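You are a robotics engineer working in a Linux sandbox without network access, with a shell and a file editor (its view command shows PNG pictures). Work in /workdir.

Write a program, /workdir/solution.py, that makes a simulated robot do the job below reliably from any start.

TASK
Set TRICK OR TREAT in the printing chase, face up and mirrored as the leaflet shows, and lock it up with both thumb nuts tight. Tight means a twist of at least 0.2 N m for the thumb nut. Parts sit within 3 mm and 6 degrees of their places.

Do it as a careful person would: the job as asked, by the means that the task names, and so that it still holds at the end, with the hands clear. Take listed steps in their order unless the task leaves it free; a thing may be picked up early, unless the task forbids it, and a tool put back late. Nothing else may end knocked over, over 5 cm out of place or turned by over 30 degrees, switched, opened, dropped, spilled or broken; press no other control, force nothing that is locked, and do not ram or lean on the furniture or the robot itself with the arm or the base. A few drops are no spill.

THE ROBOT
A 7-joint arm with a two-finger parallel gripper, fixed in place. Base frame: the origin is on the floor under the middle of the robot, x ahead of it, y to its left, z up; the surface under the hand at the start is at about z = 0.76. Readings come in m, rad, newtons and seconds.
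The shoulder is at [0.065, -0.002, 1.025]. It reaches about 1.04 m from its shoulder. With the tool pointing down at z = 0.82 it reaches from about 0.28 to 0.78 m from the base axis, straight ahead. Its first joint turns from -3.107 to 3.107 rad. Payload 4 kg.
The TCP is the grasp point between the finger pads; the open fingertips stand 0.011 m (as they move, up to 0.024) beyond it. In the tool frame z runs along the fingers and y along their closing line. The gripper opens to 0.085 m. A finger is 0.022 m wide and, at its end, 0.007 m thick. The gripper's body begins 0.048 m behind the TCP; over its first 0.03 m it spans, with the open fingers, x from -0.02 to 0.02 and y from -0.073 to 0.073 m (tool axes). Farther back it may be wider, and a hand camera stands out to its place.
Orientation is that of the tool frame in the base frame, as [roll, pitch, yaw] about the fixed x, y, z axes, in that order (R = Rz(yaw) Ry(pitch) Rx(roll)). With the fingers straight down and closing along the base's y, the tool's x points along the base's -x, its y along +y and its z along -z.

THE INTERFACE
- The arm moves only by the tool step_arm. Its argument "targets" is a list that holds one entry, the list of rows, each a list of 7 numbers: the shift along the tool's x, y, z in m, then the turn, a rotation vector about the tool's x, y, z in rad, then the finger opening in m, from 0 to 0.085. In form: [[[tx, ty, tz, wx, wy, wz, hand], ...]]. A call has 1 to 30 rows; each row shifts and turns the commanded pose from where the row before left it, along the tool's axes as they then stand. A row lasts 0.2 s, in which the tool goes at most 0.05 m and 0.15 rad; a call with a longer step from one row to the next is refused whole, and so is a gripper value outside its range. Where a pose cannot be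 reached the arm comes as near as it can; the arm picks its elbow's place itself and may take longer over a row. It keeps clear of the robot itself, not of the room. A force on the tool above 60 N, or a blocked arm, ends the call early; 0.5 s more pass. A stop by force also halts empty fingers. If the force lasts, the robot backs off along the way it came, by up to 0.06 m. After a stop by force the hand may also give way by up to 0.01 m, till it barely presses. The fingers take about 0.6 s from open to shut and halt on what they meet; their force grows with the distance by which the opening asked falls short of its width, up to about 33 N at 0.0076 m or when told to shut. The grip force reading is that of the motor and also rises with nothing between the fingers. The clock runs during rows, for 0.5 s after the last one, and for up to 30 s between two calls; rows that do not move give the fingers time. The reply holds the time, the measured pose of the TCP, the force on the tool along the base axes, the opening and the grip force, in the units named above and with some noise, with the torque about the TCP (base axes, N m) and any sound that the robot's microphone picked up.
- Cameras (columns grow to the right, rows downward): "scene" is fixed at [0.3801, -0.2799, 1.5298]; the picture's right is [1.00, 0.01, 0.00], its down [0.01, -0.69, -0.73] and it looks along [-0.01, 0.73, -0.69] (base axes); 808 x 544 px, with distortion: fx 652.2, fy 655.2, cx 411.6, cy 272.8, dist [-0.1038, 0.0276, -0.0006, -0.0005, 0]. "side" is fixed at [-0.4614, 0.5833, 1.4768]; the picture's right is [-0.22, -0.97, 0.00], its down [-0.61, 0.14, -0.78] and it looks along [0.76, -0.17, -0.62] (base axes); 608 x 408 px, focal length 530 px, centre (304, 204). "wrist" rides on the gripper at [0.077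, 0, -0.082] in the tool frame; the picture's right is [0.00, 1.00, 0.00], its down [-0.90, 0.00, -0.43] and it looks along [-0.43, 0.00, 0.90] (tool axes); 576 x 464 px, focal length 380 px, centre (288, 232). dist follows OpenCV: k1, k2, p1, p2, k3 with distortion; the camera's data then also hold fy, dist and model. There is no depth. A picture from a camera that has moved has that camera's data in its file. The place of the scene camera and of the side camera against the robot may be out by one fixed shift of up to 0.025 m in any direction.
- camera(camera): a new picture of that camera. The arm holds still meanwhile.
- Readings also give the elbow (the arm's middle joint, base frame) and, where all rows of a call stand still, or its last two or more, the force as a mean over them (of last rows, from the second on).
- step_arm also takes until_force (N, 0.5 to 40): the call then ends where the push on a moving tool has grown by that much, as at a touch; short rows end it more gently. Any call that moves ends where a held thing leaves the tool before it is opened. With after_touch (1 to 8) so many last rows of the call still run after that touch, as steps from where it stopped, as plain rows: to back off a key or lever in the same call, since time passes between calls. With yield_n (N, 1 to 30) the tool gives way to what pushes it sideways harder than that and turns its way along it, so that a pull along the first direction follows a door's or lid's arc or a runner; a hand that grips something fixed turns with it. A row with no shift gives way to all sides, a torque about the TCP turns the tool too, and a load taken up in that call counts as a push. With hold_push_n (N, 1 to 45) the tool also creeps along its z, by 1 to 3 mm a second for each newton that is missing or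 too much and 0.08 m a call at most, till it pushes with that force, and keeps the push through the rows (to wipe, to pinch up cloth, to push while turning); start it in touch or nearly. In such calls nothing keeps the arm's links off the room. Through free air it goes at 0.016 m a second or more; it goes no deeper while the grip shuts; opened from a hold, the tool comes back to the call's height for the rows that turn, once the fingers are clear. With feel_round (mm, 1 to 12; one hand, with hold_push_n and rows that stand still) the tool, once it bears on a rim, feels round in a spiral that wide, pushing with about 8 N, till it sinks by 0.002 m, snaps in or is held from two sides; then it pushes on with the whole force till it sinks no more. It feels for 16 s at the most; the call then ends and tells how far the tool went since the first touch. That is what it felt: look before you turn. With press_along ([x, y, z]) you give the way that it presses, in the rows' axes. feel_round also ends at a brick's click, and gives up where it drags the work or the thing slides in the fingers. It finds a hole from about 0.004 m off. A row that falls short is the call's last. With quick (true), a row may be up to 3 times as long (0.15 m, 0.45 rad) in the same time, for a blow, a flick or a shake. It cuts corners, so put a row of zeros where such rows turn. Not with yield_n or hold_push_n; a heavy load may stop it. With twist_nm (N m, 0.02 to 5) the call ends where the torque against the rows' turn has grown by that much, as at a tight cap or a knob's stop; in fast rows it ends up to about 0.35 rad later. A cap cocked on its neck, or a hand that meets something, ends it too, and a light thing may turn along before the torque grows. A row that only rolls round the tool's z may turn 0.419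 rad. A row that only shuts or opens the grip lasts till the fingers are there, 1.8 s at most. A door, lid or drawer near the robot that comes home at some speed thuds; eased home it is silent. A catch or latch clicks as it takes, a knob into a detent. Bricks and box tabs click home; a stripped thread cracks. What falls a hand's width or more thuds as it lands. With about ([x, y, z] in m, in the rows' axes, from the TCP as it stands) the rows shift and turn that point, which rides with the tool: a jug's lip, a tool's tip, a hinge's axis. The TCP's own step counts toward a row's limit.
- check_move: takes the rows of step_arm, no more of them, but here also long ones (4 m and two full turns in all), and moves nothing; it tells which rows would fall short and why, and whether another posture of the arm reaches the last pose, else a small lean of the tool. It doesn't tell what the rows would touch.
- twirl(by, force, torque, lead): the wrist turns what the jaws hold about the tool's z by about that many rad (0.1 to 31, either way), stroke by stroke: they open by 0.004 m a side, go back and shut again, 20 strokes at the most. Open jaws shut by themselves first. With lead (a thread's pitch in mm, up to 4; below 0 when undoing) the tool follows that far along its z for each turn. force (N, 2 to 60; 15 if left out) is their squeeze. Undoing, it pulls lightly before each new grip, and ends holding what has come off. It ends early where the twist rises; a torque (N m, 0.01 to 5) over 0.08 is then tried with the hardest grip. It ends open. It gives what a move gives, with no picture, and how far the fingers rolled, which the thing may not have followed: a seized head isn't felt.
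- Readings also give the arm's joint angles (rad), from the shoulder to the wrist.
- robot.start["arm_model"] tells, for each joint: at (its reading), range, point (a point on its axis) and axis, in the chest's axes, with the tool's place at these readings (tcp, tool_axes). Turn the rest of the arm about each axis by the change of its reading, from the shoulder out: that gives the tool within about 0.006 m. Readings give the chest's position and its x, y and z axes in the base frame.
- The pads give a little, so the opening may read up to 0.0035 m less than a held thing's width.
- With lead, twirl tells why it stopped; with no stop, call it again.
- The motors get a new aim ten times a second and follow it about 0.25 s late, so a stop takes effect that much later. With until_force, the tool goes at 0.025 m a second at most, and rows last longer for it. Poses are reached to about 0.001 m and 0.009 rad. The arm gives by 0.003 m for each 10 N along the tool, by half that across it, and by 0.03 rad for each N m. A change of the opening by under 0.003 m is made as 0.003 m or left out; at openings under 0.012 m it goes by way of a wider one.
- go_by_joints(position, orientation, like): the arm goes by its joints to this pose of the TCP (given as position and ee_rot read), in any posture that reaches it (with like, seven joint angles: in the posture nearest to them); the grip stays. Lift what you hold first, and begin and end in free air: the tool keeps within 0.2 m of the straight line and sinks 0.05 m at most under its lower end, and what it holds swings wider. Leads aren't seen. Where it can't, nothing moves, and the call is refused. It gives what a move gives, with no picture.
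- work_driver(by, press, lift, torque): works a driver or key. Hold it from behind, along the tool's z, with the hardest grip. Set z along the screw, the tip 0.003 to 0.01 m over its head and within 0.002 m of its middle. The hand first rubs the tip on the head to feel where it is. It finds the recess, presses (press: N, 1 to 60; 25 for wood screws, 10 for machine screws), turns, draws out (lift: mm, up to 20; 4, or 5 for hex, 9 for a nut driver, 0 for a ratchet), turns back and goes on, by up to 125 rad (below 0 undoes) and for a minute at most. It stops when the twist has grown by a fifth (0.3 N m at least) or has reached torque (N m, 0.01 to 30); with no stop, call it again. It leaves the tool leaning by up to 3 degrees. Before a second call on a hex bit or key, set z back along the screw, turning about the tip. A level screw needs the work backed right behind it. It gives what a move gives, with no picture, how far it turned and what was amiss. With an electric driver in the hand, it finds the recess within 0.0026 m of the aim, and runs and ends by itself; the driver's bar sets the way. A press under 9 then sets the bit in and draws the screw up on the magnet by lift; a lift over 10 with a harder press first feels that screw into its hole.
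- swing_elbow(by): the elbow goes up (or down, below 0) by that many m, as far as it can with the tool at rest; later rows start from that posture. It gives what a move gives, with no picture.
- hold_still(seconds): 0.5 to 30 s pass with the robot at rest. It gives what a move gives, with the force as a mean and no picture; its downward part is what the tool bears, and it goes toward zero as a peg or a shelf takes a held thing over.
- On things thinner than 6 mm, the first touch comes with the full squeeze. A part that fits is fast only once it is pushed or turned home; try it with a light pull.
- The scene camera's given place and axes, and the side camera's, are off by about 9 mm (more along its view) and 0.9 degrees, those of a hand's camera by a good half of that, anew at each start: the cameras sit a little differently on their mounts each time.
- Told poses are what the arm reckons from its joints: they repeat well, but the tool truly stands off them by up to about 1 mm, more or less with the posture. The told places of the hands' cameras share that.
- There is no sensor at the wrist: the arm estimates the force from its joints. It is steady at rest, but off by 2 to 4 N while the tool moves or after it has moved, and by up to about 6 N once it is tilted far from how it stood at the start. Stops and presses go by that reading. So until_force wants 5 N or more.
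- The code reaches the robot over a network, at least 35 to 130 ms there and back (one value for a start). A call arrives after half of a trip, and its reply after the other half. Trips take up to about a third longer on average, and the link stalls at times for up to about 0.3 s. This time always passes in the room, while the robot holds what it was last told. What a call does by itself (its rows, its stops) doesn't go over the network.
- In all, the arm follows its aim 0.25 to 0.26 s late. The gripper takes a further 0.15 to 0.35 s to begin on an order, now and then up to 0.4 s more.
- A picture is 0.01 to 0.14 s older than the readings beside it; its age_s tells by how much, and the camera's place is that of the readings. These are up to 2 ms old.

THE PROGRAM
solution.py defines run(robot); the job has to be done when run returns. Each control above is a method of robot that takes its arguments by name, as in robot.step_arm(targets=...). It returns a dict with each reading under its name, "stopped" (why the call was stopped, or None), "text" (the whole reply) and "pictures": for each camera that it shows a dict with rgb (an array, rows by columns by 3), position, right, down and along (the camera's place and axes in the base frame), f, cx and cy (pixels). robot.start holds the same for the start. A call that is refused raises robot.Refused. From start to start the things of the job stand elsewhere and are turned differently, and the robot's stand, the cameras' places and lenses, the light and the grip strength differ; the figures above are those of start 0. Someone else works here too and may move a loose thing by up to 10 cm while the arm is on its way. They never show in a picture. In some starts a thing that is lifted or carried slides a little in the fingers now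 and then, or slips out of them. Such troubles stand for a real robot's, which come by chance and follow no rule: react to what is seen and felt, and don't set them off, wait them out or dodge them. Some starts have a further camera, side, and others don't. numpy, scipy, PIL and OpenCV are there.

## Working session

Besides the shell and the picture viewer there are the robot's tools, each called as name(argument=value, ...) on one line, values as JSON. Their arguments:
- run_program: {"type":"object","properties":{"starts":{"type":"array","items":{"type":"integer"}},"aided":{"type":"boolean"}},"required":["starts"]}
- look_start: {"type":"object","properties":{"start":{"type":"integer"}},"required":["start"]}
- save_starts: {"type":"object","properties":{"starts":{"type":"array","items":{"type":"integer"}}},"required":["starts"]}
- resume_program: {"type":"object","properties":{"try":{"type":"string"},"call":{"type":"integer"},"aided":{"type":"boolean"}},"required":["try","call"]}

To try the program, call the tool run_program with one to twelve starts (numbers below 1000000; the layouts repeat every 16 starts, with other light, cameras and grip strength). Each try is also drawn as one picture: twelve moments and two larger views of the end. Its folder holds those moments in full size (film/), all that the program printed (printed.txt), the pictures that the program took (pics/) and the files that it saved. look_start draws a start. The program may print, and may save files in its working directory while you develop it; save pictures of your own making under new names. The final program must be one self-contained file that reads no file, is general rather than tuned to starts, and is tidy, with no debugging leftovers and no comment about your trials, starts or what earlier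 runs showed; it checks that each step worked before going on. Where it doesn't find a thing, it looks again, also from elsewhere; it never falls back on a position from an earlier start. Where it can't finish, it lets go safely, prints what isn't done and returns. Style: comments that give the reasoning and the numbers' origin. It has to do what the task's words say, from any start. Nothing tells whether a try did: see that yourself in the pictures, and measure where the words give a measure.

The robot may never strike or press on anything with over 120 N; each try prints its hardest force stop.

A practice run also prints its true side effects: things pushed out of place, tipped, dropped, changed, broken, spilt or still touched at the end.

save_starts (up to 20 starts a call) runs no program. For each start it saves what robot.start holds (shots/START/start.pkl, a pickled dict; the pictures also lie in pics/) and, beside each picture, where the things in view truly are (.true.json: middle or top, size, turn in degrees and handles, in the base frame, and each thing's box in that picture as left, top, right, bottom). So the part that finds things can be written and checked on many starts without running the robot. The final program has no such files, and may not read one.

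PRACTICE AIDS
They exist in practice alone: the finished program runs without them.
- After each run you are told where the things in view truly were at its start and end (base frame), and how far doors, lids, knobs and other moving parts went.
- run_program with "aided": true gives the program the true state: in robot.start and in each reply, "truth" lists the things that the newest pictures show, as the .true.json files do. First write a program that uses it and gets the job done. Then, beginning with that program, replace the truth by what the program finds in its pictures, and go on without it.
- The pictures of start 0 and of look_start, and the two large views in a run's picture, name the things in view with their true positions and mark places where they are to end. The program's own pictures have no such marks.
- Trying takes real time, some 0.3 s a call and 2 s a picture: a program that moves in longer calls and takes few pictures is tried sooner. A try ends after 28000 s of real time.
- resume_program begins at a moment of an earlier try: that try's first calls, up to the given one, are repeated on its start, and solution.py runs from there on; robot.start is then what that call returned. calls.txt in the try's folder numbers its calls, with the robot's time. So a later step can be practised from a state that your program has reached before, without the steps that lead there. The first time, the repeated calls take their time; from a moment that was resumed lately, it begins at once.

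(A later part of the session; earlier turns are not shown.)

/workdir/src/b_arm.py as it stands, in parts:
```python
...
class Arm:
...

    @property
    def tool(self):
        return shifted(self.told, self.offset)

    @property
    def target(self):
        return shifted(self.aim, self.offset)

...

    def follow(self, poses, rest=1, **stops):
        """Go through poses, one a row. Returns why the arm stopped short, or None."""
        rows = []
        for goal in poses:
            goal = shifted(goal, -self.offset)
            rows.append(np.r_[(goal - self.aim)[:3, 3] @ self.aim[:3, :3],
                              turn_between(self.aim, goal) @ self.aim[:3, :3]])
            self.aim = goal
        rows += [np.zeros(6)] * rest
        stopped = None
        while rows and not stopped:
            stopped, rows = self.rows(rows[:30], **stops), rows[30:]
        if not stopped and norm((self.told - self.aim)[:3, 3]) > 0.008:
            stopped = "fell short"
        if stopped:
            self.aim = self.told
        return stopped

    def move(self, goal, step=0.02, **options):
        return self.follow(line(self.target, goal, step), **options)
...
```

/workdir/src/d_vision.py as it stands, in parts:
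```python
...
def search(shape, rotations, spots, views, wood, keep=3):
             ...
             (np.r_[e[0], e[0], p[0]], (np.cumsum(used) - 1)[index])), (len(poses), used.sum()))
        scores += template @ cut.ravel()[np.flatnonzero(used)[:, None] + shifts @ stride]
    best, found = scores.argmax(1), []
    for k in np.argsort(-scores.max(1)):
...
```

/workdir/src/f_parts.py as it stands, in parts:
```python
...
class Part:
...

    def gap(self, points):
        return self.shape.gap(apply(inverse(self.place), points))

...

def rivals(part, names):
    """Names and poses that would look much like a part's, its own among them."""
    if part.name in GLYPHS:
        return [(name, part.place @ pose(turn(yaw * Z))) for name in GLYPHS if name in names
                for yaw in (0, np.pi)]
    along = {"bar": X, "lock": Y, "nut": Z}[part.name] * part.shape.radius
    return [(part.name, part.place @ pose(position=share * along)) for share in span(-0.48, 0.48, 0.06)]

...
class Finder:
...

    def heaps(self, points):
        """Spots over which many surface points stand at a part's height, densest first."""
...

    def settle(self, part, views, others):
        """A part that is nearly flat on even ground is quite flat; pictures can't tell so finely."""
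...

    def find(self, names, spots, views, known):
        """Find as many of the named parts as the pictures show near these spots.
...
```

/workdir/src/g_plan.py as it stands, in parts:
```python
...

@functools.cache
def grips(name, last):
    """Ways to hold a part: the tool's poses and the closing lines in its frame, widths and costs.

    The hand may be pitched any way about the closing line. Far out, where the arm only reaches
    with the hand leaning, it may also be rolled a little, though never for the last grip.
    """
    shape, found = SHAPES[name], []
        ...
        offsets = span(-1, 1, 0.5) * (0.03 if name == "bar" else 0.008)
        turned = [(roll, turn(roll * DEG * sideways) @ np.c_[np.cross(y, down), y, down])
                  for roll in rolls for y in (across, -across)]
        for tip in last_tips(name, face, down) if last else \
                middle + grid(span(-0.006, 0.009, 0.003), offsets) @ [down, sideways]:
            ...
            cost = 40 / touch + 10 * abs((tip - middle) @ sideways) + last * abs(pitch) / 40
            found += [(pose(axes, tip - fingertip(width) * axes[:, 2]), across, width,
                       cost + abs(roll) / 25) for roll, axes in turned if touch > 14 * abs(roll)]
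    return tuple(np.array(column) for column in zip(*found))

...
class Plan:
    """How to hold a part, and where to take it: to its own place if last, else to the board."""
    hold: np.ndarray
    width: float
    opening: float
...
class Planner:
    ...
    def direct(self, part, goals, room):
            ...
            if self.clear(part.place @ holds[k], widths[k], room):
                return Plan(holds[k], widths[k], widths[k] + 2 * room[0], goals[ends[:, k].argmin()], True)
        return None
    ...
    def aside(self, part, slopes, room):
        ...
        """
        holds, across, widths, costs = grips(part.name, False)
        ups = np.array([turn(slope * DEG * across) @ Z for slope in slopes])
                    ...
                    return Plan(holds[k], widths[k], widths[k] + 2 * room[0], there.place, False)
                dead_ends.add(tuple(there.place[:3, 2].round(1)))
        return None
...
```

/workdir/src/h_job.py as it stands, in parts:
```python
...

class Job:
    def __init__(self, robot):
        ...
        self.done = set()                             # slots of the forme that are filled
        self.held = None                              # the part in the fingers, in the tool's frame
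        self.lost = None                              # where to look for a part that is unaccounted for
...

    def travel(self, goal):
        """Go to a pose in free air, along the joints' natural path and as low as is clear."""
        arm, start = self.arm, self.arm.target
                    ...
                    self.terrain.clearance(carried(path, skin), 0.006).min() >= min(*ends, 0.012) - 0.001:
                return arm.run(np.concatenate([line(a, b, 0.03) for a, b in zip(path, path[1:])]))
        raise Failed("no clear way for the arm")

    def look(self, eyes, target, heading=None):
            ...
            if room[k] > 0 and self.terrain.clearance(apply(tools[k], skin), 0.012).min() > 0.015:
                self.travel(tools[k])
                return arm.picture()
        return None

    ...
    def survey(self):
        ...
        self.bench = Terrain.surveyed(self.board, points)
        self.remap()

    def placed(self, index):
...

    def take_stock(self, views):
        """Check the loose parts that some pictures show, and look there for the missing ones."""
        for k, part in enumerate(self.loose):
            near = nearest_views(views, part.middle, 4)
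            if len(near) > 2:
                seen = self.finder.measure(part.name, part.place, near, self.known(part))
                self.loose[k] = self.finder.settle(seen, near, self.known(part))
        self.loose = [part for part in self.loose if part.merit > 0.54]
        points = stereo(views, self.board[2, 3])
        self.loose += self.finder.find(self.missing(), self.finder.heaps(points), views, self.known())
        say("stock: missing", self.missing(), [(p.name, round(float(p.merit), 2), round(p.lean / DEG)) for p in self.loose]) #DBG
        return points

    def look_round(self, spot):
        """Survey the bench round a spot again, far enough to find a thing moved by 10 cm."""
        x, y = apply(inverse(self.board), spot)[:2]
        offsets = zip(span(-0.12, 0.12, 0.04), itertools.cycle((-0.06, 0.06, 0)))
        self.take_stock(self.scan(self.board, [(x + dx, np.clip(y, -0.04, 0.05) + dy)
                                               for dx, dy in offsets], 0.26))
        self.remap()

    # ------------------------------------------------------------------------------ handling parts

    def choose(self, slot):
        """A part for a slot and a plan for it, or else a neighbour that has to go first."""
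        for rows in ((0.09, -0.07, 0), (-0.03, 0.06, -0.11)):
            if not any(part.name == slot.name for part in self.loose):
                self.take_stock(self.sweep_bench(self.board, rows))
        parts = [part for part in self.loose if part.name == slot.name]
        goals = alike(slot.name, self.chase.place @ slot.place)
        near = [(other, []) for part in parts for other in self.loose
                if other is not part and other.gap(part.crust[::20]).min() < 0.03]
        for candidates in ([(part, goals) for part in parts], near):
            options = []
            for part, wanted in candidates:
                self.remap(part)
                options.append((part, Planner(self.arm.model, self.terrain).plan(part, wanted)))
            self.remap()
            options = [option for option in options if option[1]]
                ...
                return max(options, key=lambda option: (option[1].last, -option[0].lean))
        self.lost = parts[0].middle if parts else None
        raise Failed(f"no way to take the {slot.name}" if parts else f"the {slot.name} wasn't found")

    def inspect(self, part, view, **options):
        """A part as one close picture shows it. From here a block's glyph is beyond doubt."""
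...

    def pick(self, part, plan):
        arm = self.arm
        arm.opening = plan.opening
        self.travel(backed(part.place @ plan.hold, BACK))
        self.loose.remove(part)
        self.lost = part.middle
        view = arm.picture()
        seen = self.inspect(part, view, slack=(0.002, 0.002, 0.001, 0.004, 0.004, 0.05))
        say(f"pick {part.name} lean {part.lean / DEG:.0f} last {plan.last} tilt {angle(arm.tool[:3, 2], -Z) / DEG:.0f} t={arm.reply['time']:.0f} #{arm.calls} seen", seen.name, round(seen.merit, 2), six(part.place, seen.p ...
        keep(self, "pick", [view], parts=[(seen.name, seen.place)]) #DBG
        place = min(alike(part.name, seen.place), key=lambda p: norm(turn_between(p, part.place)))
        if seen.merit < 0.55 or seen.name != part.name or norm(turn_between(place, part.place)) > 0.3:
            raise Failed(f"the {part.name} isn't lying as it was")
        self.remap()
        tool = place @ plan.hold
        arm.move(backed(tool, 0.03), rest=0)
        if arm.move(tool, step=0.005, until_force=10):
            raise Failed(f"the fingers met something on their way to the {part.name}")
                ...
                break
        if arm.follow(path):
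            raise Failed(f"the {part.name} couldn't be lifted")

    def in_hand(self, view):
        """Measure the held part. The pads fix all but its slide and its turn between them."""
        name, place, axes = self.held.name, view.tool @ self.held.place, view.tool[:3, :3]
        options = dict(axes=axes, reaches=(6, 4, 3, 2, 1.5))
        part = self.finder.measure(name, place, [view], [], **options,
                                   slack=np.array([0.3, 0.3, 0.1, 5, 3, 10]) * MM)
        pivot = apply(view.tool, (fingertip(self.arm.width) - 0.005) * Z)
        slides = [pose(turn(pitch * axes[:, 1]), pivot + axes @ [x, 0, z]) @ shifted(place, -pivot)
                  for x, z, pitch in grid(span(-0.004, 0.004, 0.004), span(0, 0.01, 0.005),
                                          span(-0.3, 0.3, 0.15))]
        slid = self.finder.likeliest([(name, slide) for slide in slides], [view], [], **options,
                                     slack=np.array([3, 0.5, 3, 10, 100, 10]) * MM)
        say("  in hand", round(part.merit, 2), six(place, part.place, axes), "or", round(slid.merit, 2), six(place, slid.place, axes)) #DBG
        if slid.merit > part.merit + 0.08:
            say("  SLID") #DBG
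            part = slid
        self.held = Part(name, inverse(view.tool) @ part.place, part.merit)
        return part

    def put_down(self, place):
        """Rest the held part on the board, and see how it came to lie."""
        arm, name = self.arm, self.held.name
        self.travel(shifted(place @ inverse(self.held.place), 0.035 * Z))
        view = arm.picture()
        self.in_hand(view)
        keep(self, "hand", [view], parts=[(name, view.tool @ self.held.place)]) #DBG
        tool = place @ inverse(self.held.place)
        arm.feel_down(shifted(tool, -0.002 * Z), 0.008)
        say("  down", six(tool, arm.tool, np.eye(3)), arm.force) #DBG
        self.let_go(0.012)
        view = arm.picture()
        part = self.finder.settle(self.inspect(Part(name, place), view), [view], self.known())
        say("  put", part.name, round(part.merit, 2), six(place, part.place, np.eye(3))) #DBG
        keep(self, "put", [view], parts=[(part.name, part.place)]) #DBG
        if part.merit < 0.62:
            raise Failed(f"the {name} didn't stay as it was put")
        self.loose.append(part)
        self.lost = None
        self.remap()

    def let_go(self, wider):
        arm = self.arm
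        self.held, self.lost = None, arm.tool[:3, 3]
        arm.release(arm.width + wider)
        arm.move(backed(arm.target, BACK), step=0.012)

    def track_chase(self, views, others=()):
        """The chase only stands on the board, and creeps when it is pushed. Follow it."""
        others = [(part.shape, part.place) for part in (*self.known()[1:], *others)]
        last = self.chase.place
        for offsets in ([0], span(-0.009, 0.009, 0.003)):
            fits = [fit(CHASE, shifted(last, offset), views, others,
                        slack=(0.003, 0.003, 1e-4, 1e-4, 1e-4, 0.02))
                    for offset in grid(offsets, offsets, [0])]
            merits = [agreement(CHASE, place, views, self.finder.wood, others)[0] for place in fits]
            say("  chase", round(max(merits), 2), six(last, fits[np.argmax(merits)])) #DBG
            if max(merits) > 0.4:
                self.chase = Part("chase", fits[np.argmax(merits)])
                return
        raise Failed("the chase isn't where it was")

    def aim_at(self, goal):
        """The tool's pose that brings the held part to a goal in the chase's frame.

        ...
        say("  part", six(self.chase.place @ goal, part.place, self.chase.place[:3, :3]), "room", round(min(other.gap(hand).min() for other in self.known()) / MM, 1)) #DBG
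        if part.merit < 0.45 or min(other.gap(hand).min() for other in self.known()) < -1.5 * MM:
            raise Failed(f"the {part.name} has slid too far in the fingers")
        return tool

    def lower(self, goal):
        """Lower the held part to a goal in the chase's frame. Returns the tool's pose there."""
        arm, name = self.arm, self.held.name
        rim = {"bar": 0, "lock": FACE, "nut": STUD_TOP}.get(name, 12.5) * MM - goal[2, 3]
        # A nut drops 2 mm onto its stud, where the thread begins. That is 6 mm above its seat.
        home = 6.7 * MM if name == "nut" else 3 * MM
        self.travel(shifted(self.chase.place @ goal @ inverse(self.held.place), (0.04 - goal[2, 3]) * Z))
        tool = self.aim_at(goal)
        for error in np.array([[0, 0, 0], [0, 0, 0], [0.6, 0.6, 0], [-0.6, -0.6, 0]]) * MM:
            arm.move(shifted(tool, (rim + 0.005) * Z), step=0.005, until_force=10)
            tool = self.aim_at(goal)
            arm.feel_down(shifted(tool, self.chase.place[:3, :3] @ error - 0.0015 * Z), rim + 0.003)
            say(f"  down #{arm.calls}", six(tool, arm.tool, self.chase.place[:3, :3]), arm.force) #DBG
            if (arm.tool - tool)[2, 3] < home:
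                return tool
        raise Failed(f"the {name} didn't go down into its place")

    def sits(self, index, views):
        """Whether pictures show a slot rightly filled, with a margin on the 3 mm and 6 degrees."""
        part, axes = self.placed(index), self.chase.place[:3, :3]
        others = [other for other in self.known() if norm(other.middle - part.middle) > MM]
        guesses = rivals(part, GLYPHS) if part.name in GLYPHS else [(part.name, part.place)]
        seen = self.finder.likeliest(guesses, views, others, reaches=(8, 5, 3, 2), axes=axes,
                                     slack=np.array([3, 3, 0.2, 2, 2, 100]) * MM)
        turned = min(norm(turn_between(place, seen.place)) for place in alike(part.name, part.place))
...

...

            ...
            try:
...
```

View /workdir/view/a.png

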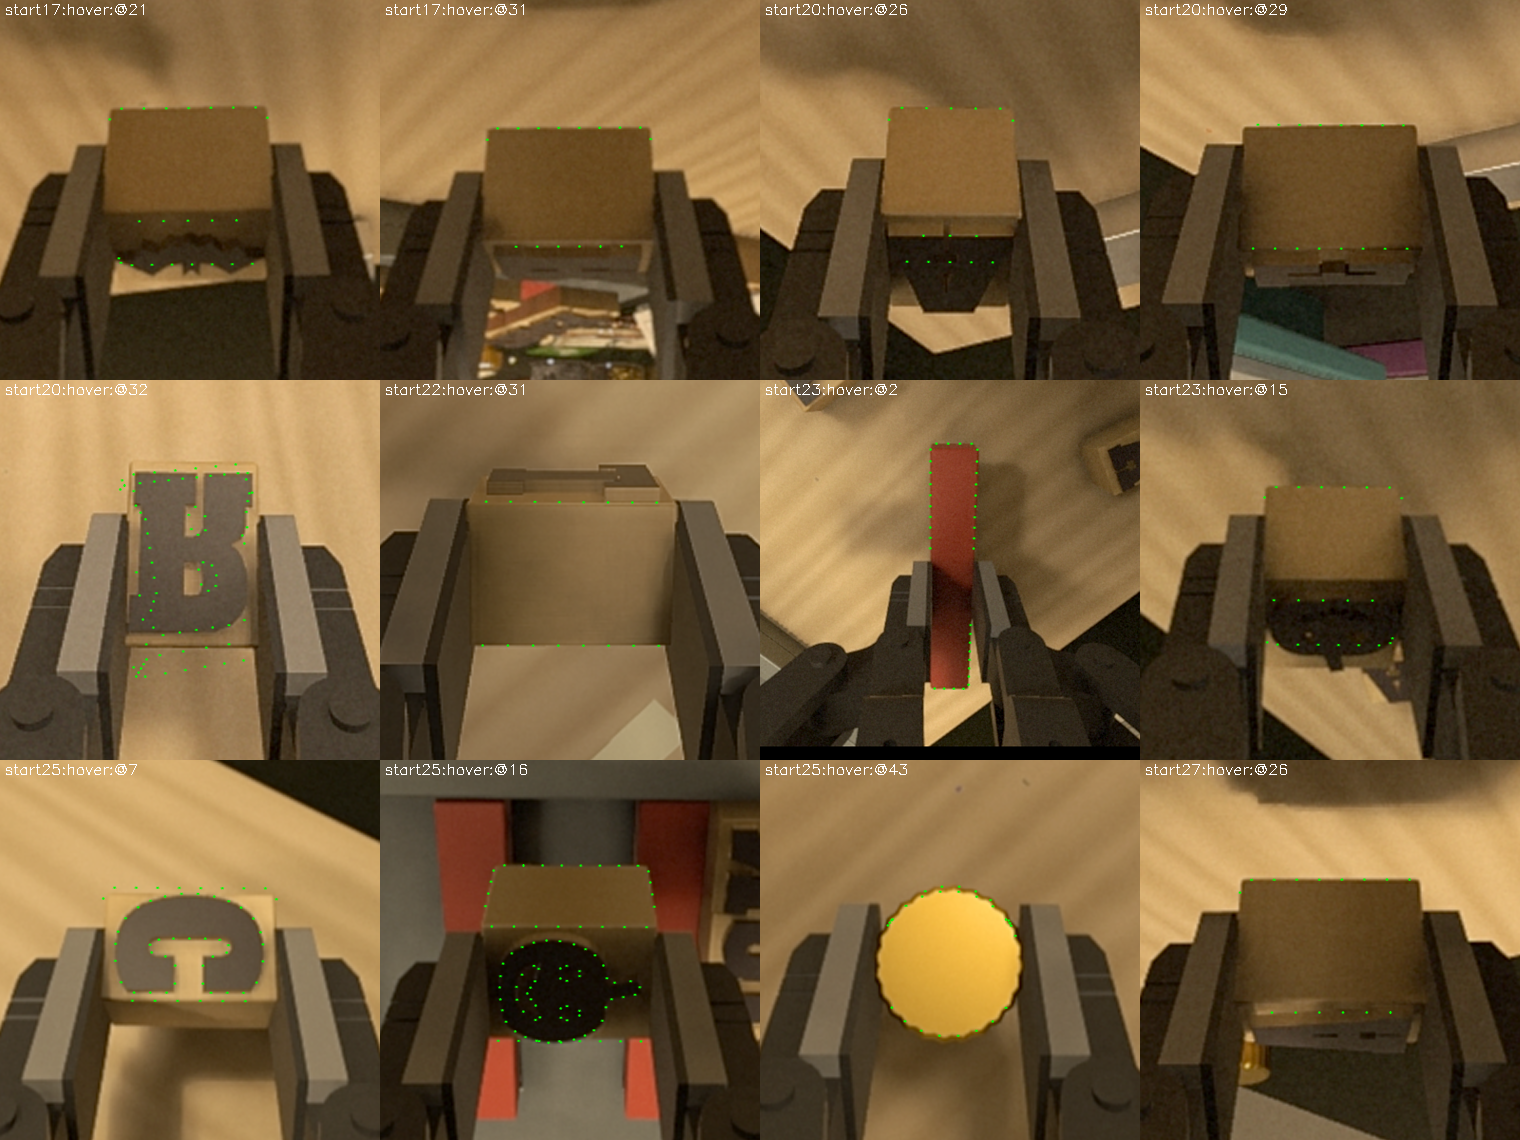

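```bash
cd /workdir && python3 - <<'EOF'
exec(open('dev/sub.py').read())
H='src/h_job.py'; F='src/f_parts.py'; G='src/g_plan.py'; B='src/b_arm.py'; V='src/d_vision.py'
# ---- arm
between(B,'    def follow(self, poses','    def move(self','''    def follow(self, poses, rest=1, **stops):
        """Go through poses, one a row. Returns why the arm stopped short, or None."""
        path = np.array([self.aim, *(shifted(goal, -self.offset) for goal in poses)])
        rows = [np.r_[(b - a)[:3, 3] @ a[:3, :3], turn_between(a, b) @ a[:3, :3]]
                for a, b in zip(path, path[1:])] + [np.zeros(6)] * rest
        self.aim, stopped = path[-1], None
        while rows and not stopped:
            stopped, rows = self.rows(rows[:30], **stops), rows[30:]
        if not stopped and norm((self.told - self.aim)[:3, 3]) > 0.008:
            stopped = "fell short"
        if stopped and "row's line" in stopped:       # at a touch, the command stays on the path
            path = np.concatenate([line(a, b, 0.0002) for a, b in zip(path, path[1:])])
            self.aim = path[norm((path - self.told)[:, :3, 3]).argmin()]
        elif stopped:
            self.aim = self.told
        return stopped

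''')
# ---- search in chunks
between(V,'        scores += template @ cut','    best, found = scores','''        for k in range(0, len(spots), 500):           # in batches, to spare memory
            scores[:, k:k + 500] += template @ cut.ravel()[
                np.flatnonzero(used)[:, None] + shifts[k:k + 500] @ stride]
''')
# ---- rests
between(F,'@functools.cache\ndef rests','def rivals','''UPRIGHT, TIPPED, ANYHOW = range(3)


@functools.cache
def rests(name, manner):
    """Rotations in which a part may lie: upright, tipped over, or anyhow (as on other things).

    The first two also come leaning a little, as on the board's edge.
    """
    if name == "nut" or manner == ANYHOW:
        ups = [turn(way * Z) @ turn(slope * X) @ Z for slope in span(0, np.pi, 15 * DEG)
               for way in np.linspace(0, 2 * np.pi, int(1.5 + 22 * np.sin(slope)), endpoint=False)]
        if name == "nut":
            return np.array([swing_onto(Z, up) for up in ups])
        return np.array([turn(yaw * DEG * Z) @ swing_onto(up, Z)
                         for up in ups for yaw in range(0, 360, 15)])
    sides = [X, -X, Y, -Y, -Z] if manner == TIPPED else [Z]
    step, lean = (5, 5) if name in ("bar", "lock") else (12, 15)
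    whole = 180 if name in TWO_WAY else 360
    leans = [np.eye(3)] + [turn(lean * DEG * turn(way * DEG * Z)[0]) for way in range(0, 360, 90)]
    return np.array([tilt @ turn(yaw * DEG * Z) @ swing_onto(side, Z)
                     for side in sides for tilt in leans for yaw in range(0, whole, step)])


''')
sub(F,'''    if part.name in GLYPHS:
        return [(name, part.place @ pose(turn(yaw * Z))) for name in GLYPHS if name in names
                for yaw in (0, np.pi)]
''','''    if part.name in GLYPHS:
        flips = [np.eye(4)] + [pose(turn(np.pi * X), BODY * MM * Z)] * int(part.lean > 1)
        return [(name, part.place @ flip @ pose(turn(yaw * Z))) for name in GLYPHS if name in names
                for flip in flips for yaw in (0, np.pi)]
''')
between(F,'    def heaps(self','    def settle(self','''    def heaps(self, points, known):
        """Spots over which many surface points stand that no known thing explains, densest first."""
        on_board = self.ground(points) > self.board[2, 3]
        height = points[:, 2] - self.board[2, 3]
        points = points[(height > 0.011) & (height < np.where(on_board, 0.075, 0.04))]
        for part in known:
            points = points[part.gap(points) > 0.004]
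        flat, spots = cKDTree(points[:, :2]), []
        density = flat.query_ball_point(points[:, :2], 0.012, return_length=True)
        while density.max(initial=0) >= 15:
            spot = points[flat.query_ball_point(points[density.argmax(), :2], 0.014)].mean(0)
            spots.append(np.r_[spot[:2], self.ground(spot)])
            density[flat.query_ball_point(spot[:2], 0.02) + [density.argmax()]] = 0
        return spots

    def measure(self, name, place, views, others, shown=None, **options):
        """Fit a part, from a pose that is nearly right. A share of its edges has to be shown."""
        shape, hiding = SHAPES[name], [(other.shape, other.place) for other in others]
        place = fit(shape, place, views, hiding, **options)
        edges, colours, seen = agreement(shape, place, views, self.wood, hiding)
        corners = apply(place, shape.corners)
        sunk = max([(self.ground(corners) - corners[:, 2]).max()]
                   + [-other.gap(corners).min() for other in others])
        return Part(name, place, (0.6 * edges + 0.4 * colours)
                    * min(1, seen / (shown or min(0.25, 0.1 * len(views))))
                    - np.clip(50 * (sunk - 0.0045), 0, 0.5))

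    def likeliest(self, guesses, views, others, **options):
        # With its face out of sight a block has fewer edges to match, which flatters it.
        return max((self.measure(name, place, views, others, **options) for name, place in guesses),
                   key=lambda part: part.merit - 0.05 * (part.lean > 1), default=None)

    def levels(self, spot, others):
        """Heights above the ground at which a thing near a spot might rest on others."""
        near = np.vstack([other.crust[::15] for other in others])
        tallest = near[norm((near - spot)[:, :2]) < 0.03, 2].max(initial=spot[2]) - spot[2]
        return span(0, tallest, 0.006) if tallest > 0.005 else ()

    def identify(self, spot, names, views, others, manner, wide):
        """The likeliest part, of some names, for a thing near a spot on the ground."""
        views = nearest_views(views, spot + 0.015 * Z, 4)
        levels = self.levels(spot, others) if manner == ANYHOW else [0]
        guesses = []
        for name in sorted(set(names)) if views and len(levels) else ():
            shape = SHAPES[name]
            reach = (1.0 if name == "bar" else 0.7) * shape.radius + wide
            offsets = span(-reach, reach, 0.07 * shape.radius)
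            spots = spot + grid(offsets, offsets, levels)
            for kind in {UPRIGHT, manner} if name not in ("nut", "bar") or manner == ANYHOW else {UPRIGHT}:
                rotations = rests(name, kind)
                for batch in np.array_split(rotations, 1 + len(rotations) // 1000):
                    guesses += [(score, name, place)
                                for score, place in search(shape, batch, spots, views[:3], self.wood)]
        guesses.sort(key=lambda guess: -guess[0])
        part = self.likeliest([guess[1:] for guess in guesses[:6 + 6 * (manner == ANYHOW)]], views, others,
                              reaches=(6, 4, 3, 2, 1.5))
        if part and part.merit > 0.45:
            part = self.settle(self.likeliest(rivals(part, names), views, others), views, others)
        return part

''')
between(F,'    def find(self, names',None,'''    def find(self, names, spots, views, known, wide=0.0, least=0.54):
        """Find as many of the named parts as the pictures show near these spots.

        The clear cases go first, which leaves few names to try in every awkward pose.
        """
        names, found, doubtful = list(names), [], []

        def accept(part):
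            if part.name in names and all(p.gap(part.middle) > 0.003 for p in known + found):
                names.remove(part.name)
                found.append(part)

        for manner in (UPRIGHT, TIPPED, ANYHOW):
            left = [spot for spot in spots if not any(part.covers(spot) for part in found + doubtful)]
            for spot in left[:4] * (len(names) < 4) if manner == ANYHOW else spots:
                if names and not any(part.covers(spot) for part in found):
                    part = self.identify(spot, names, views, known + found, manner, wide)
                    if part and part.merit > (0.64, 0.78, 0.7)[manner]:
                        accept(part)
                    elif part and part.merit > least and manner != UPRIGHT:
                        doubtful.append(part)
        for part in sorted(doubtful, key=lambda part: -part.merit):
            accept(part)
        return found
''')
# ---- grips: the squared hold
sub(G,'''    """Ways to hold a part: the tool's poses and the closing lines in its frame, widths and costs.

    The hand may be pitched any way about the closing line. Far out, where the arm only reaches
    with the hand leaning, it may also be rolled a little, though never for the last grip.
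    """''','''    """Ways to hold a part: the tool's poses in its frame, open and shut, then widths and costs.

    The hand may be pitched any way about the closing line. Far out, where the arm only reaches
    with the hand leaning, it may also come rolled a little; the pads then turn the part square.
    """''')
between(G,'        turned = [(roll,','        for tip in','''        squares = [np.c_[np.cross(y, down), y, down] for y in (across, -across)]
        turned = [(roll, turn(roll * DEG * sideways) @ axes, axes) for roll in rolls for axes in squares]
''')
between(G,'            found += [(pose(axes','    return tuple','''            found += [(*(pose(axes, tip - fingertip(width) * axes[:, 2]) for axes in both), width,
                       cost + abs(roll) / 25) for roll, *both in turned if touch > 14 * abs(roll)]
''')
sub(G,'''    hold: np.ndarray
''','''    approach: np.ndarray
    hold: np.ndarray
''')
sub(G,'''                return Plan(holds[k], widths[k], widths[k] + 2 * room[0], goals[ends[:, k].argmin()], True)''','''                return Plan(holds[k], holds[k], widths[k], widths[k] + 2 * room[0],
                            goals[ends[:, k].argmin()], True)''')
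between(G,'        holds, across, widths, costs = grips(part.name, False)','                dead_ends.add','''        approaches, holds, widths, costs = grips(part.name, False)
        ups = np.array([turn(slope * DEG * holds[:, :3, 1]) @ Z for slope in slopes])
        tilts = angle(holds[:, :3, 2], -ups)
        ups, tilt = ups[tilts.argmin(0), np.arange(len(holds))], tilts.min(0)
        costs = costs + self.strain(part.place @ approaches) \\
            + np.where(tilt < STEEPEST, 0.6 * tilt ** 2, np.inf)
        dead_ends = set()
        for k in np.argsort(costs)[:np.isfinite(costs).sum()]:
            if not self.clear(part.place @ approaches[k], widths[k], room):
                continue
            for there in self.restings(part.name, holds[k], widths[k], ups[k], dead_ends):
                if there.lean < 0.1 or self.aside(there, stages(there)[-2], ROOMS[0]):
                    return Plan(approaches[k], holds[k], widths[k], widths[k] + 2 * room[0],
                                there.place, False)
''')
# ---- job
sub(H,'''    def travel(self, goal):
        """Go to a pose in free air, along the joints' natural path and as low as is clear."""''','''    def way_to(self, goal):
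        """A path to a pose in free air, along the joints' natural way and as low as is clear."""''')
sub(H,'''                return arm.run(np.concatenate([line(a, b, 0.03) for a, b in zip(path, path[1:])]))
        raise Failed("no clear way for the arm")
''','''                return np.concatenate([line(a, b, 0.03) for a, b in zip(path, path[1:])])
        return None

    def travel(self, goal):
        path = self.way_to(goal)
        if path is None:
            raise Failed("there is no clear way for the arm")
        self.arm.run(path)
''')
sub(H,'''                self.travel(tools[k])
                return arm.picture()
''','''                path = self.way_to(tools[k])
                if path is not None:
                    arm.run(path)
                    return arm.picture()
''')
between(H,'    def take_stock(self','    # ------------------------------------------------------------------------------ handling','''    def take_stock(self, views):
        """Check the loose parts that some pictures show, and look there for the missing ones."""
        for k, part in enumerate(self.loose):
            near = nearest_views(views, part.middle, 4)
            if len(near) > 2:
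                seen = self.finder.measure(part.name, part.place, near, self.known(part))
                self.loose[k] = self.finder.settle(seen, near, self.known(part))
        self.loose = [part for part in self.loose if part.merit > 0.54]
        points = stereo(views, self.board[2, 3])
        if self.missing(): keep(self, "stock", views, parts=[], known=[(p.name, p.place) for p in self.known()], missing=self.missing()) if self.bench else 0 #DBG
        self.loose += self.finder.find(self.missing(), self.finder.heaps(points, self.known()),
                                       views, self.known())
        say("stock: missing", self.missing(), [(p.name, round(float(p.merit), 2), round(p.lean / DEG)) for p in self.loose]) #DBG
        return points

    def look_round(self, spot):
        """Find a part again: first closely from all sides of a spot, then up to 15 cm from it."""
        spot = np.r_[spot[:2], self.finder.ground(spot)]
        self.terrain = self.terrain.plus(spot + box_skin((-0.04, -0.04, 0), (0.04, 0.04, 0.04), 0.005))
        views, target = [self.arm.picture()], spot + 0.015 * Z
        # Slanting by 35 degrees, views show a thing's sides too. They are spread round from this one.
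        side = unit((views[0].eye - target) * [1, 1, 0])
        for way in turn(np.outer([100, 180, 260], DEG * Z)) @ side:
            views.append(self.look([target + 0.2 * (np.sin(slant) * way + np.cos(slant) * Z)
                                    for slant in np.array([35, 25, 12, 0]) * DEG], target))
        views = [view for view in views if view]
        keep(self, "close", views, parts=[], spot=spot, known=[(p.name, p.place) for p in self.known()], missing=self.missing()) #DBG
        found = self.finder.find(self.missing(), [spot], views, self.known(), wide=0.012, least=0.68)
        say("close:", [(p.name, round(float(p.merit), 2), round(p.lean / DEG), (apply(inverse(self.chase.place), p.middle) / MM).round()) for p in found], len(views), f"#{self.arm.calls} t={self.arm.reply['time']:.0f}") #DBG
        self.loose += found
        if self.missing():
            x, y = apply(inverse(self.board), spot)[:2]
            offsets = zip(span(-0.12, 0.12, 0.04), itertools.cycle((-0.06, 0.06, 0)))
            self.take_stock(self.scan(self.board, [(x + dx, np.clip(y, -0.04, 0.05) + dy)
                                                   for dx, dy in offsets], 0.26))
        self.remap()

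''')
between(H,'    def inspect(self','        self.remap()\n        tool = place @ plan.hold','''    def pick(self, part, plan):
        arm = self.arm
        arm.opening = plan.opening
        self.travel(backed(part.place @ plan.approach, BACK))
        self.loose.remove(part)
        self.lost = part.middle
        # It may have been moved since it was seen. Before a last grip, make sure of its glyph too.
        guesses = rivals(part, GLYPHS) if plan.last and part.name in GLYPHS else [(part.name, part.place)]
        view = arm.picture()
        seen = self.finder.likeliest(guesses, [view], self.known(), reaches=(8, 5, 3, 2),
                                     slack=np.array([2, 2, 0.3, 4, 4, 50]) * MM)
        say(f"pick {part.name} lean {part.lean / DEG:.0f} last {plan.last} tilt {angle(arm.tool[:3, 2], -Z) / DEG:.0f} t={arm.reply['time']:.0f} #{arm.calls} seen", seen.name, round(seen.merit, 2), six(part.place, seen.place, np.eye(3))) #DBG
        keep(self, "pick", [view], parts=[(seen.name, seen.place)]) #DBG
        place = min(alike(part.name, seen.place), key=lambda p: norm(turn_between(p, part.place)))
        if seen.merit < part.doubt or seen.name != part.name or norm(turn_between(place, part.place)) > 0.3:
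            raise Failed(f"the {part.name} isn't lying as it was")
''')
sub(H,"        tool = place @ plan.hold\n","        tool = place @ plan.approach\n")
sub(H,"        if arm.follow(path):\n            raise Failed(f\"the {part.name} couldn't be lifted\")","        if arm.follow(path[:2], until_force=12, rest=0) or arm.follow(path[2:]):\n            raise Failed(f\"the {part.name} couldn't be lifted\")")
sub(F,'''    def gap(self, points):
        return self.shape.gap(''','''    @property
    def doubt(self):
        """The merit under which a fit is doubtful. Bright steel takes on the colours round it."""
        return 0.38 if self.name == "lock" else 0.52

    def gap(self, points):
        return self.shape.gap(''')
between(H,'    def in_hand(self, view):','    def let_go(self','''    def in_hand(self, view):
        """Measure the held part. The pads fix all but its slide and its turn between them.

        One picture tells little of how far off it is, so it takes a clearly better fit to believe
        in a slide, and the more so the longer the slide.
        """
        name, place, axes = self.held.name, view.tool @ self.held.place, view.tool[:3, :3]
        options = dict(axes=axes, reaches=(6, 4, 3, 2, 1.5),
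                       shown=max(0.05, 0.95 * in_sight(self.held.shape, place, view)[0].mean()))
        part = self.finder.measure(name, place, [view], [], **options,
                                   slack=np.array([1, 0.3, 0.1, 5, 3, 10]) * MM)
        pivot = apply(view.tool, (fingertip(self.arm.width) - 0.005) * Z)
        slides = [self.finder.measure(
            name, pose(turn(pitch * axes[:, 1]), pivot + axes @ [x, 0, z]) @ shifted(place, -pivot),
            [view], [], **options, slack=np.array([3, 0.5, 3, 10, 100, 10]) * MM)
            for x, z, pitch in grid(span(-0.004, 0.004, 0.004), span(0, 0.01, 0.005), span(-0.3, 0.3, 0.15))
            if part.merit < 0.85]
        still = part #DBG
        part = max([part, *slides], key=lambda fitted: fitted.merit - (fitted is not part) * (
            0.08 + 12 * norm(fitted.middle - part.middle) + 0.25 * norm(turn_between(place, fitted.place))))
        say("  in hand", round(still.merit, 2), six(place, still.place, axes), "or", round(part.merit, 2), six(place, part.place, axes)) #DBG
        if part is not still: say("  SLID") #DBG
        self.held = Part(name, inverse(view.tool) @ part.place, part.merit)
        return part

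    def put_down(self, place):
        """Rest the held part on the board. The next step sees how it came to lie."""
        arm = self.arm
        self.travel(shifted(place @ inverse(self.held.place), 0.035 * Z))
        view = arm.picture()
        self.in_hand(view)
        keep(self, "hand", [view], parts=[(self.held.name, view.tool @ self.held.place)]) #DBG
        tool = place @ inverse(self.held.place)
        arm.feel_down(shifted(tool, -0.003 * Z), 0.009)
        say("  down", six(tool, arm.tool, np.eye(3)), arm.force) #DBG
        self.let_go(0.012)

''')
sub(H,'''        self.held, self.lost = None, arm.tool[:3, 3]
        arm.release(arm.width + wider)''','''        self.part_left()
        arm.release(arm.width + wider)''')
sub(H,'''    def let_go(self, wider):''','''    def part_left(self):
        """The held part has left the hand, or is about to. It is to be looked for there."""
        if self.held:
            self.held, self.lost = None, apply(self.arm.tool, self.held.middle)

    def let_go(self, wider):''')
between(H,'    def track_chase(self','    def aim_at(self','''    def track_chase(self, views, others=()):
        """The chase only stands on the board, and creeps when it is pushed. Follow it."""
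        others = [(part.shape, part.place) for part in (*self.known()[1:], *others)]
        last = self.chase.place
        for reach in (0.003, 0.009):
            fits = [fit(CHASE, shifted(last, offset), views, others,
                        slack=(0.003, 0.003, 1e-4, 1e-4, 1e-4, 0.02))
                    for offset in grid(*[span(-reach, reach, 0.003)] * 2, [0])]
            merits = [agreement(CHASE, place, views, self.finder.wood, others)[0]
                      - 10 * norm((place - last)[:3, 3]) for place in fits]
            say("  chase", round(max(merits), 2), six(last, fits[np.argmax(merits)])) #DBG
            if max(merits) > 0.42:
                self.chase = Part("chase", fits[np.argmax(merits)])
                return
        raise Failed("the chase isn't where it was")

''')
sub(H,'''        if part.merit < 0.45 or min(other.gap(hand).min() for other in self.known()) < -1.5 * MM:
''','''        if part.merit < part.doubt - 0.07 or min(other.gap(hand).min() for other in self.known()) < -MM \\
                or part.name == "nut" and angle(tool[:3, 2], -Z) > 4 * DEG:
''')
between(H,'    def lower(self, goal):','    def sits(self','''    def lower(self, goal):
        """Lower the held part to a goal in the chase's frame. Returns the tool's pose there."""
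        arm, name = self.arm, self.held.name
        clear, entered, home = np.array(DESCENTS.get(name, DESCENTS["block"])) * MM
        self.travel(shifted(self.chase.place @ goal @ inverse(self.held.place), (0.04 - goal[2, 3]) * Z))
        arm.move(shifted(self.aim_at(goal), (clear + 0.005) * Z), step=0.005, until_force=10)
        tool = self.aim_at(goal)
        bottom = shifted(tool, -0.002 * Z)
        arm.feel_down(bottom, clear + 0.004)
        # If it has caught on a rim, rub it round in widening circles under a light push.
        for radius in (0.001, 0.002):
            height = (arm.tool - tool)[2, 3]
            say(f"  down #{arm.calls}", six(tool, arm.tool, self.chase.place[:3, :3]), arm.force) #DBG
            if not entered < height < clear + 0.003:
                break
            ring = np.r_[[[0, 0]], circle(0, 0, radius, 8), [[radius, 0], [0, 0]]]
            arm.follow([shifted(tool, [x, y, height - 0.0015]) for x, y in ring])
            arm.feel_down(bottom, clear)
        if home < (arm.tool - tool)[2, 3] < entered:  # it is in, but rubs
            arm.move(bottom, step=0.002, until_force=18)
        say(f"  home", six(tool, arm.tool, self.chase.place[:3, :3]), arm.force) #DBG
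        if (arm.tool - tool)[2, 3] > home:
            raise Failed(f"the {name} didn't go down into its place")
        return tool

''')
sub(H,'''class Job:''','''# Heights (mm) above its place at which a part is still clear of everything, has surely entered its
# groove, channel or studs, and may be let go. A nut drops 2 mm onto its stud before the thread
# takes it, 6 mm above its seat. Heights read by touch are true to about 2 mm.
DESCENTS = {"bar": (3, 1.5, 3), "block": (12.5, 9, 3.5), "lock": (23.3, 17, 3.5), "nut": (8, 6, 9.5)}


class Job:''')
between(H,'        # Bright steel takes on the colours round it, so','    # ------------------------------------------------------------------------------ the whole','''        return seen.name == part.name and seen.merit > part.doubt and (
            part.name == "nut" or norm(seen.middle - part.middle) < 2.5 * MM and turned < 4 * DEG)

    def tighten(self, index):
        """Run a nut down its six turns of M6 thread, till it bears 0.3 N m.

        The pads slip at about 0.4 N m, so a weak grip is tried with less, though over the 0.2 asked.
        """
        arm, seat = self.arm, self.placed(index).place
        self.part_left()
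        for torque in (0.3, 0.3, 0.3, 0.3, 0.3, 0.3, 0.26, 0.23):
            # One stroke comes first, to see that the nut stays on its stud when the fingers open.
            stopped = arm.twirl(np.clip(41 - self.rolled[index], 1, 14) if self.rolled[index] else 2.5, torque)
            self.rolled[index] += arm.reply["fingers rolled"]
            say(f"  twirl #{arm.calls}", torque, round(self.rolled[index], 2), stopped) #DBG
            if stopped and self.rolled[index] > 30:
                arm.twirl(0.5, torque + 0.05)
                say("  snug", arm.reply["fingers rolled"], arm.reply["stopped"]) #DBG
                return
            rise = max(0, 6 - self.rolled[index] / (2 * np.pi)) * MM
            nut = self.finder.measure("nut", shifted(seat, rise * Z), [arm.picture()], [],
                                      reaches=(12, 8, 5, 3, 2), slack=np.array([3, 3, 0.3, 20, 20, 1]) * MM)
            say("  on stud", round(nut.merit, 2), six(seat, nut.place)) #DBG
            if nut.merit < nut.doubt:
                self.rolled[index] = 0
                raise Failed("the nut has come off its stud")
        raise Failed("the nut didn't come tight")

    def insert(self, index, goal):
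        """Set the held part in its slot."""
        arm, name = self.arm, self.held.name
        # A block comes down a little to the right of its place, and then closes up its row.
        gap = 0.004 * (name in GLYPHS)
        tool = self.lower(shifted(inverse(self.chase.place) @ goal, gap * X))
        if gap:
            left = -self.chase.place[:3, 0]
            arm.move(shifted(tool, (gap + 0.0013) * left - 0.0005 * Z), step=0.0015)
            say("  slid", six(shifted(tool, gap * left), arm.tool, self.chase.place[:3, :3]), arm.force) #DBG
            arm.move(shifted(arm.target, -0.001 * left), rest=0)
        self.finish(index)

    def finish(self, index):
        """Tighten the part if it is a nut, let go of it, and see that it sits in its slot."""
        name = self.forme[index].name
        if name == "nut":
            self.tighten(index)
        self.let_go(0.007)
        views = [self.arm.picture()]
        self.track_chase(views, [self.placed(index)])
        if not self.sits(index, views):
            raise Failed(f"the {name} doesn't sit right")
        self.done.add(index)
        self.lost = None
        self.remap()

    def adopt(self, index):
        """Take up a slot whose part is there already, after a mishap. Tells whether it was."""
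        slot = self.placed(index)
        for part in self.loose:
            off = part.middle - slot.middle
            if part.name == slot.name == "nut" and norm(off[:2]) < 0.003 and off[2] < 0.009 and part.lean < 0.2:
                holds = grips("nut", True)[0]
                tools = shifted(slot.place, off * Z) @ holds
                tool = tools[Planner(self.arm.model, self.terrain).strain(tools).argmin()]
                self.arm.opening = 0.04
                self.travel(backed(tool, BACK))
                self.loose.remove(part)
                self.lost = part.middle
                if self.arm.feel_down(tool, 0.01):
                    raise Failed("the fingers met something on their way to the nut")
                self.finish(index)
                return True
            if part.name == slot.name != "nut" and norm(off) < 0.0018 and any(
                    norm(turn_between(part.place, place)) < 4 * DEG for place in alike(slot.name, slot.place)):
                self.loose.remove(part)
                self.done.add(index)
                return True
        return False

''')
sub(H,'''        self.held = None                              # the part''','''        self.rolled = np.zeros(len(self.forme))       # how far each slot's nut has been turned
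        self.held = None                              # the part''')
sub(H,'''        if self.held and not arm.gripped:
            self.held, self.lost = None, arm.tool[:3, 3]
        if not self.held:
''','''        if not arm.gripped:
            self.part_left()
''')
sub(H,'''            if self.forme[index].name == "lock":
                self.proof()
''','''            if self.adopt(index):
                say("adopted", index) #DBG
                return
            if self.forme[index].name == "lock":
                self.proof()
''')
sub(H,'''        """Fill the slots in order. A smooth job takes 19 to 25 steps, and a mishap a few more."""''','''        """Fill the slots in order. A smooth job takes about 30 steps, and a mishap a few more."""''')
sub(H,"for _ in range(80):","for _ in range(120):")
sub(H,"if mishaps > 15:","if mishaps > 30:")
sub(H,'''        self.lost = parts[0].middle if parts else None
        raise Failed(f"no way to take the {slot.name}" if parts else f"the {slot.name} wasn't found")''','''        if not parts:
            raise Failed(f"the {slot.name} wasn't found")
        self.loose.remove(parts[0])                   # look at it afresh: it may lie otherwise
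        self.lost = parts[0].middle
        raise Failed(f"there is no way to take the {slot.name}")''')
sub(H,'''        mishaps = 0
''','''        mishaps = []
''')
sub(H,'''                mishaps += 1
                if mishaps > 30:
                    raise
''','''                mishaps.append((len(self.done), str(failure)))
                if mishaps.count(mishaps[-1]) > 6:    # the same trouble each time: it won't pass
                    raise
''')
EOF
./mk.sh && export OMP_NUM_THREADS=1 OPENCV_FOR_THREADS_NUM=1 && cat dev/t_id.py | head -30; cat dev/t_plan.py
```

```text
exec(open('dev/off.py').read())
ALL=ORDER+['lock','nut','nut']
if __name__=='__main__':
  for s in map(int,sys.argv[1:]):
    V,m,C=load(s); board=C@inverse(CHASE_ON_BOARD); F=Finder(board,V)
    P=np.load(f'data/p{s}.npy'); L=apply(inverse(board),P)
    P=P[(abs(L[:,0])<.5)&(L[:,1]<.2)&(L[:,1]>-.15)]
    T=truth(s); t0=time.time()
    parts=F.find(ALL,F.heaps(P),V,[Part('chase',C)])
    pickle.dump([(p.name,p.place,p.merit) for p in parts],open(f'data/f{s}.pkl','wb'))
    miss=list(ALL); out=[]
    for p in parts:
        miss.remove(p.name)
        if p.name in('nut','lock'): out.append(f'{p.name}:{p.merit:.2f}/{p.lean/DEG:.0f}'); continue
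        n,tr=min(T,key=lambda x:norm(np.array(x[1]['centre'])-p.middle)); d=norm(tr['centre']-p.middle)
        yaw=Rotation.from_matrix(p.place[:3,:3]).as_euler('xyz',True)[2]; per=180 if n in('I','O','bar') else 360
        dy=(yaw-tr['yaw']+per/2)%per-per/2
        if n!=p.name or d>.004 or abs(dy)>4 or abs(p.lean/DEG-tr['tilt'])>3 or p.merit<.7: out.append(f'[{p.name}({n}) {p.merit:.2f} d{d*1e3:.1f} yaw{dy:.0f} lean{p.lean/DEG:.0f}({tr["tilt"]})]')
    print(s,'%.0fs'%(time.time()-t0),'missing',miss,*out,flush=True)
exec(open('dev/off.py').read())
K=Kinematics(pickle.load(open('shots/0/start.pkl','rb')))
for s in map(int,sys.argv[1:]):
    V,m,C=load(s); t=time.time(); board=C@inverse(CHASE_ON_BOARD)
    P=np.load(f'data/p{s}.npy'); parts=[Part(*p) for p in pickle.load(open(f'data/f{s}.pkl','rb'))]
    for p in parts: P=P[p.gap(P)>.009]
    bench=Terrain.surveyed(board,P).plus(Part('chase',C).crust); done=[]; out=[]
    for slot in forme():
        goals=alike(slot.name,C@slot.place)
        def pl(p): return Planner(K,bench.plus(np.vstack([q.crust for q in parts+done if q is not p]))).plan(p,goals)
        cands=[(pl(p),p) for p in parts if p.name==slot.name]
        plan,p=max(cands,key=lambda c:(c[0] is not None, c[0] and c[0].last))
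        txt=''
        for i in range(4):
            if plan is None: txt+=' NONE'; break
            tl=lambda T: round(angle((T@plan.hold)[:3,2],-Z)/DEG)
            gap=round((plan.opening-plan.width)/2e-3,1)
            if plan.last:
                if gap<6 or tl(plan.place)>6 or tl(p.place)>26: txt+=f' d{tl(p.place)}>{tl(plan.place)}g{gap:g}'
                break
            txt+=f' [L{p.lean/DEG:.0f} r{norm(p.middle[:2]):.2f} {tl(p.place)}>{tl(plan.place)}g{gap:g}w{plan.width*1e3:.0f}]'
            p.place=plan.place; plan=pl(p)
        if txt: out.append(slot.name+txt+';')
        parts.remove(p); done.append(Part(slot.name,goals[0]))
    print(s,'%.0fs'%(time.time()-t),*out,flush=True)
```

```bash
cd /workdir && export OMP_NUM_THREADS=1 OPENCV_FOR_THREADS_NUM=1; grep -c "def adopt" src/h_job.py; sed -i "s/F.heaps(P),V/F.heaps(P,[Part('chase',C)]),V/" dev/t_id.py; (python3 dev/t_id.py 16 17 18 19 20 21 22 > /tmp/a.txt 2>&1 &) ; timeout 570 python3 dev/t_id.py 23 24 25 26 28 29 30 > /tmp/b.txt 2>&1; cat /tmp/a.txt /tmp/b.txt | cut -c1-200
```

```text
1
16 42s missing [] lock:0.72/0 nut:0.84/2 nut:0.74/4
17 47s missing [] lock:0.68/5 nut:0.74/0 nut:0.68/0
18 34s missing [] lock:0.71/1 nut:0.81/2 nut:0.74/1
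19 42s missing [] nut:0.77/137 lock:0.73/4 nut:0.79/0
20 41s missing [] nut:0.76/134 lock:0.76/0 nut:0.80/0
21 36s missing [] lock:0.69/1 nut:0.83/0 nut:0.80/0
22 51s missing [] lock:0.76/1 nut:0.78/0 nut:0.73/0 [T(T) 0.90 d1.2 yaw66 lean90(90)]
23 39s missing [] lock:0.72/0 nut:0.65/180 nut:0.72/180
24 37s missing [] lock:0.79/0 nut:0.78/0 nut:0.81/0
25 55s missing [] nut:0.73/66 lock:0.75/0 nut:0.77/0 [C(C) 0.88 d1.6 yaw-146 lean90(90)]
26 50s missing [] [O(O) 0.69 d3.2 yaw0 lean0(0)] [R(R) 0.89 d4.1 yaw0 lean0(0)] lock:0.73/2 [bat(bat) 0.78 d4.1 yaw0 lean15(15)] nut:0.80/0 nut:0.75/2 [T(T) 0.86 d3.9 yaw67 lean90(90)]
28 52s missing [] lock:0.72/0 nut:0.83/1 nut:0.65/0 [T(T) 0.89 d0.7 yaw-147 lean90(90)]
29 49s missing [] lock:0.73/1 nut:0.80/1 nut:0.80/0 [T(T) 0.87 d2.4 yaw102 lean90(90)]
30 57s missing [] lock:0.75/0 nut:0.81/5 nut:0.82/0 [A(A) 0.83 d2.1 yaw-179 lean74(74)]
```

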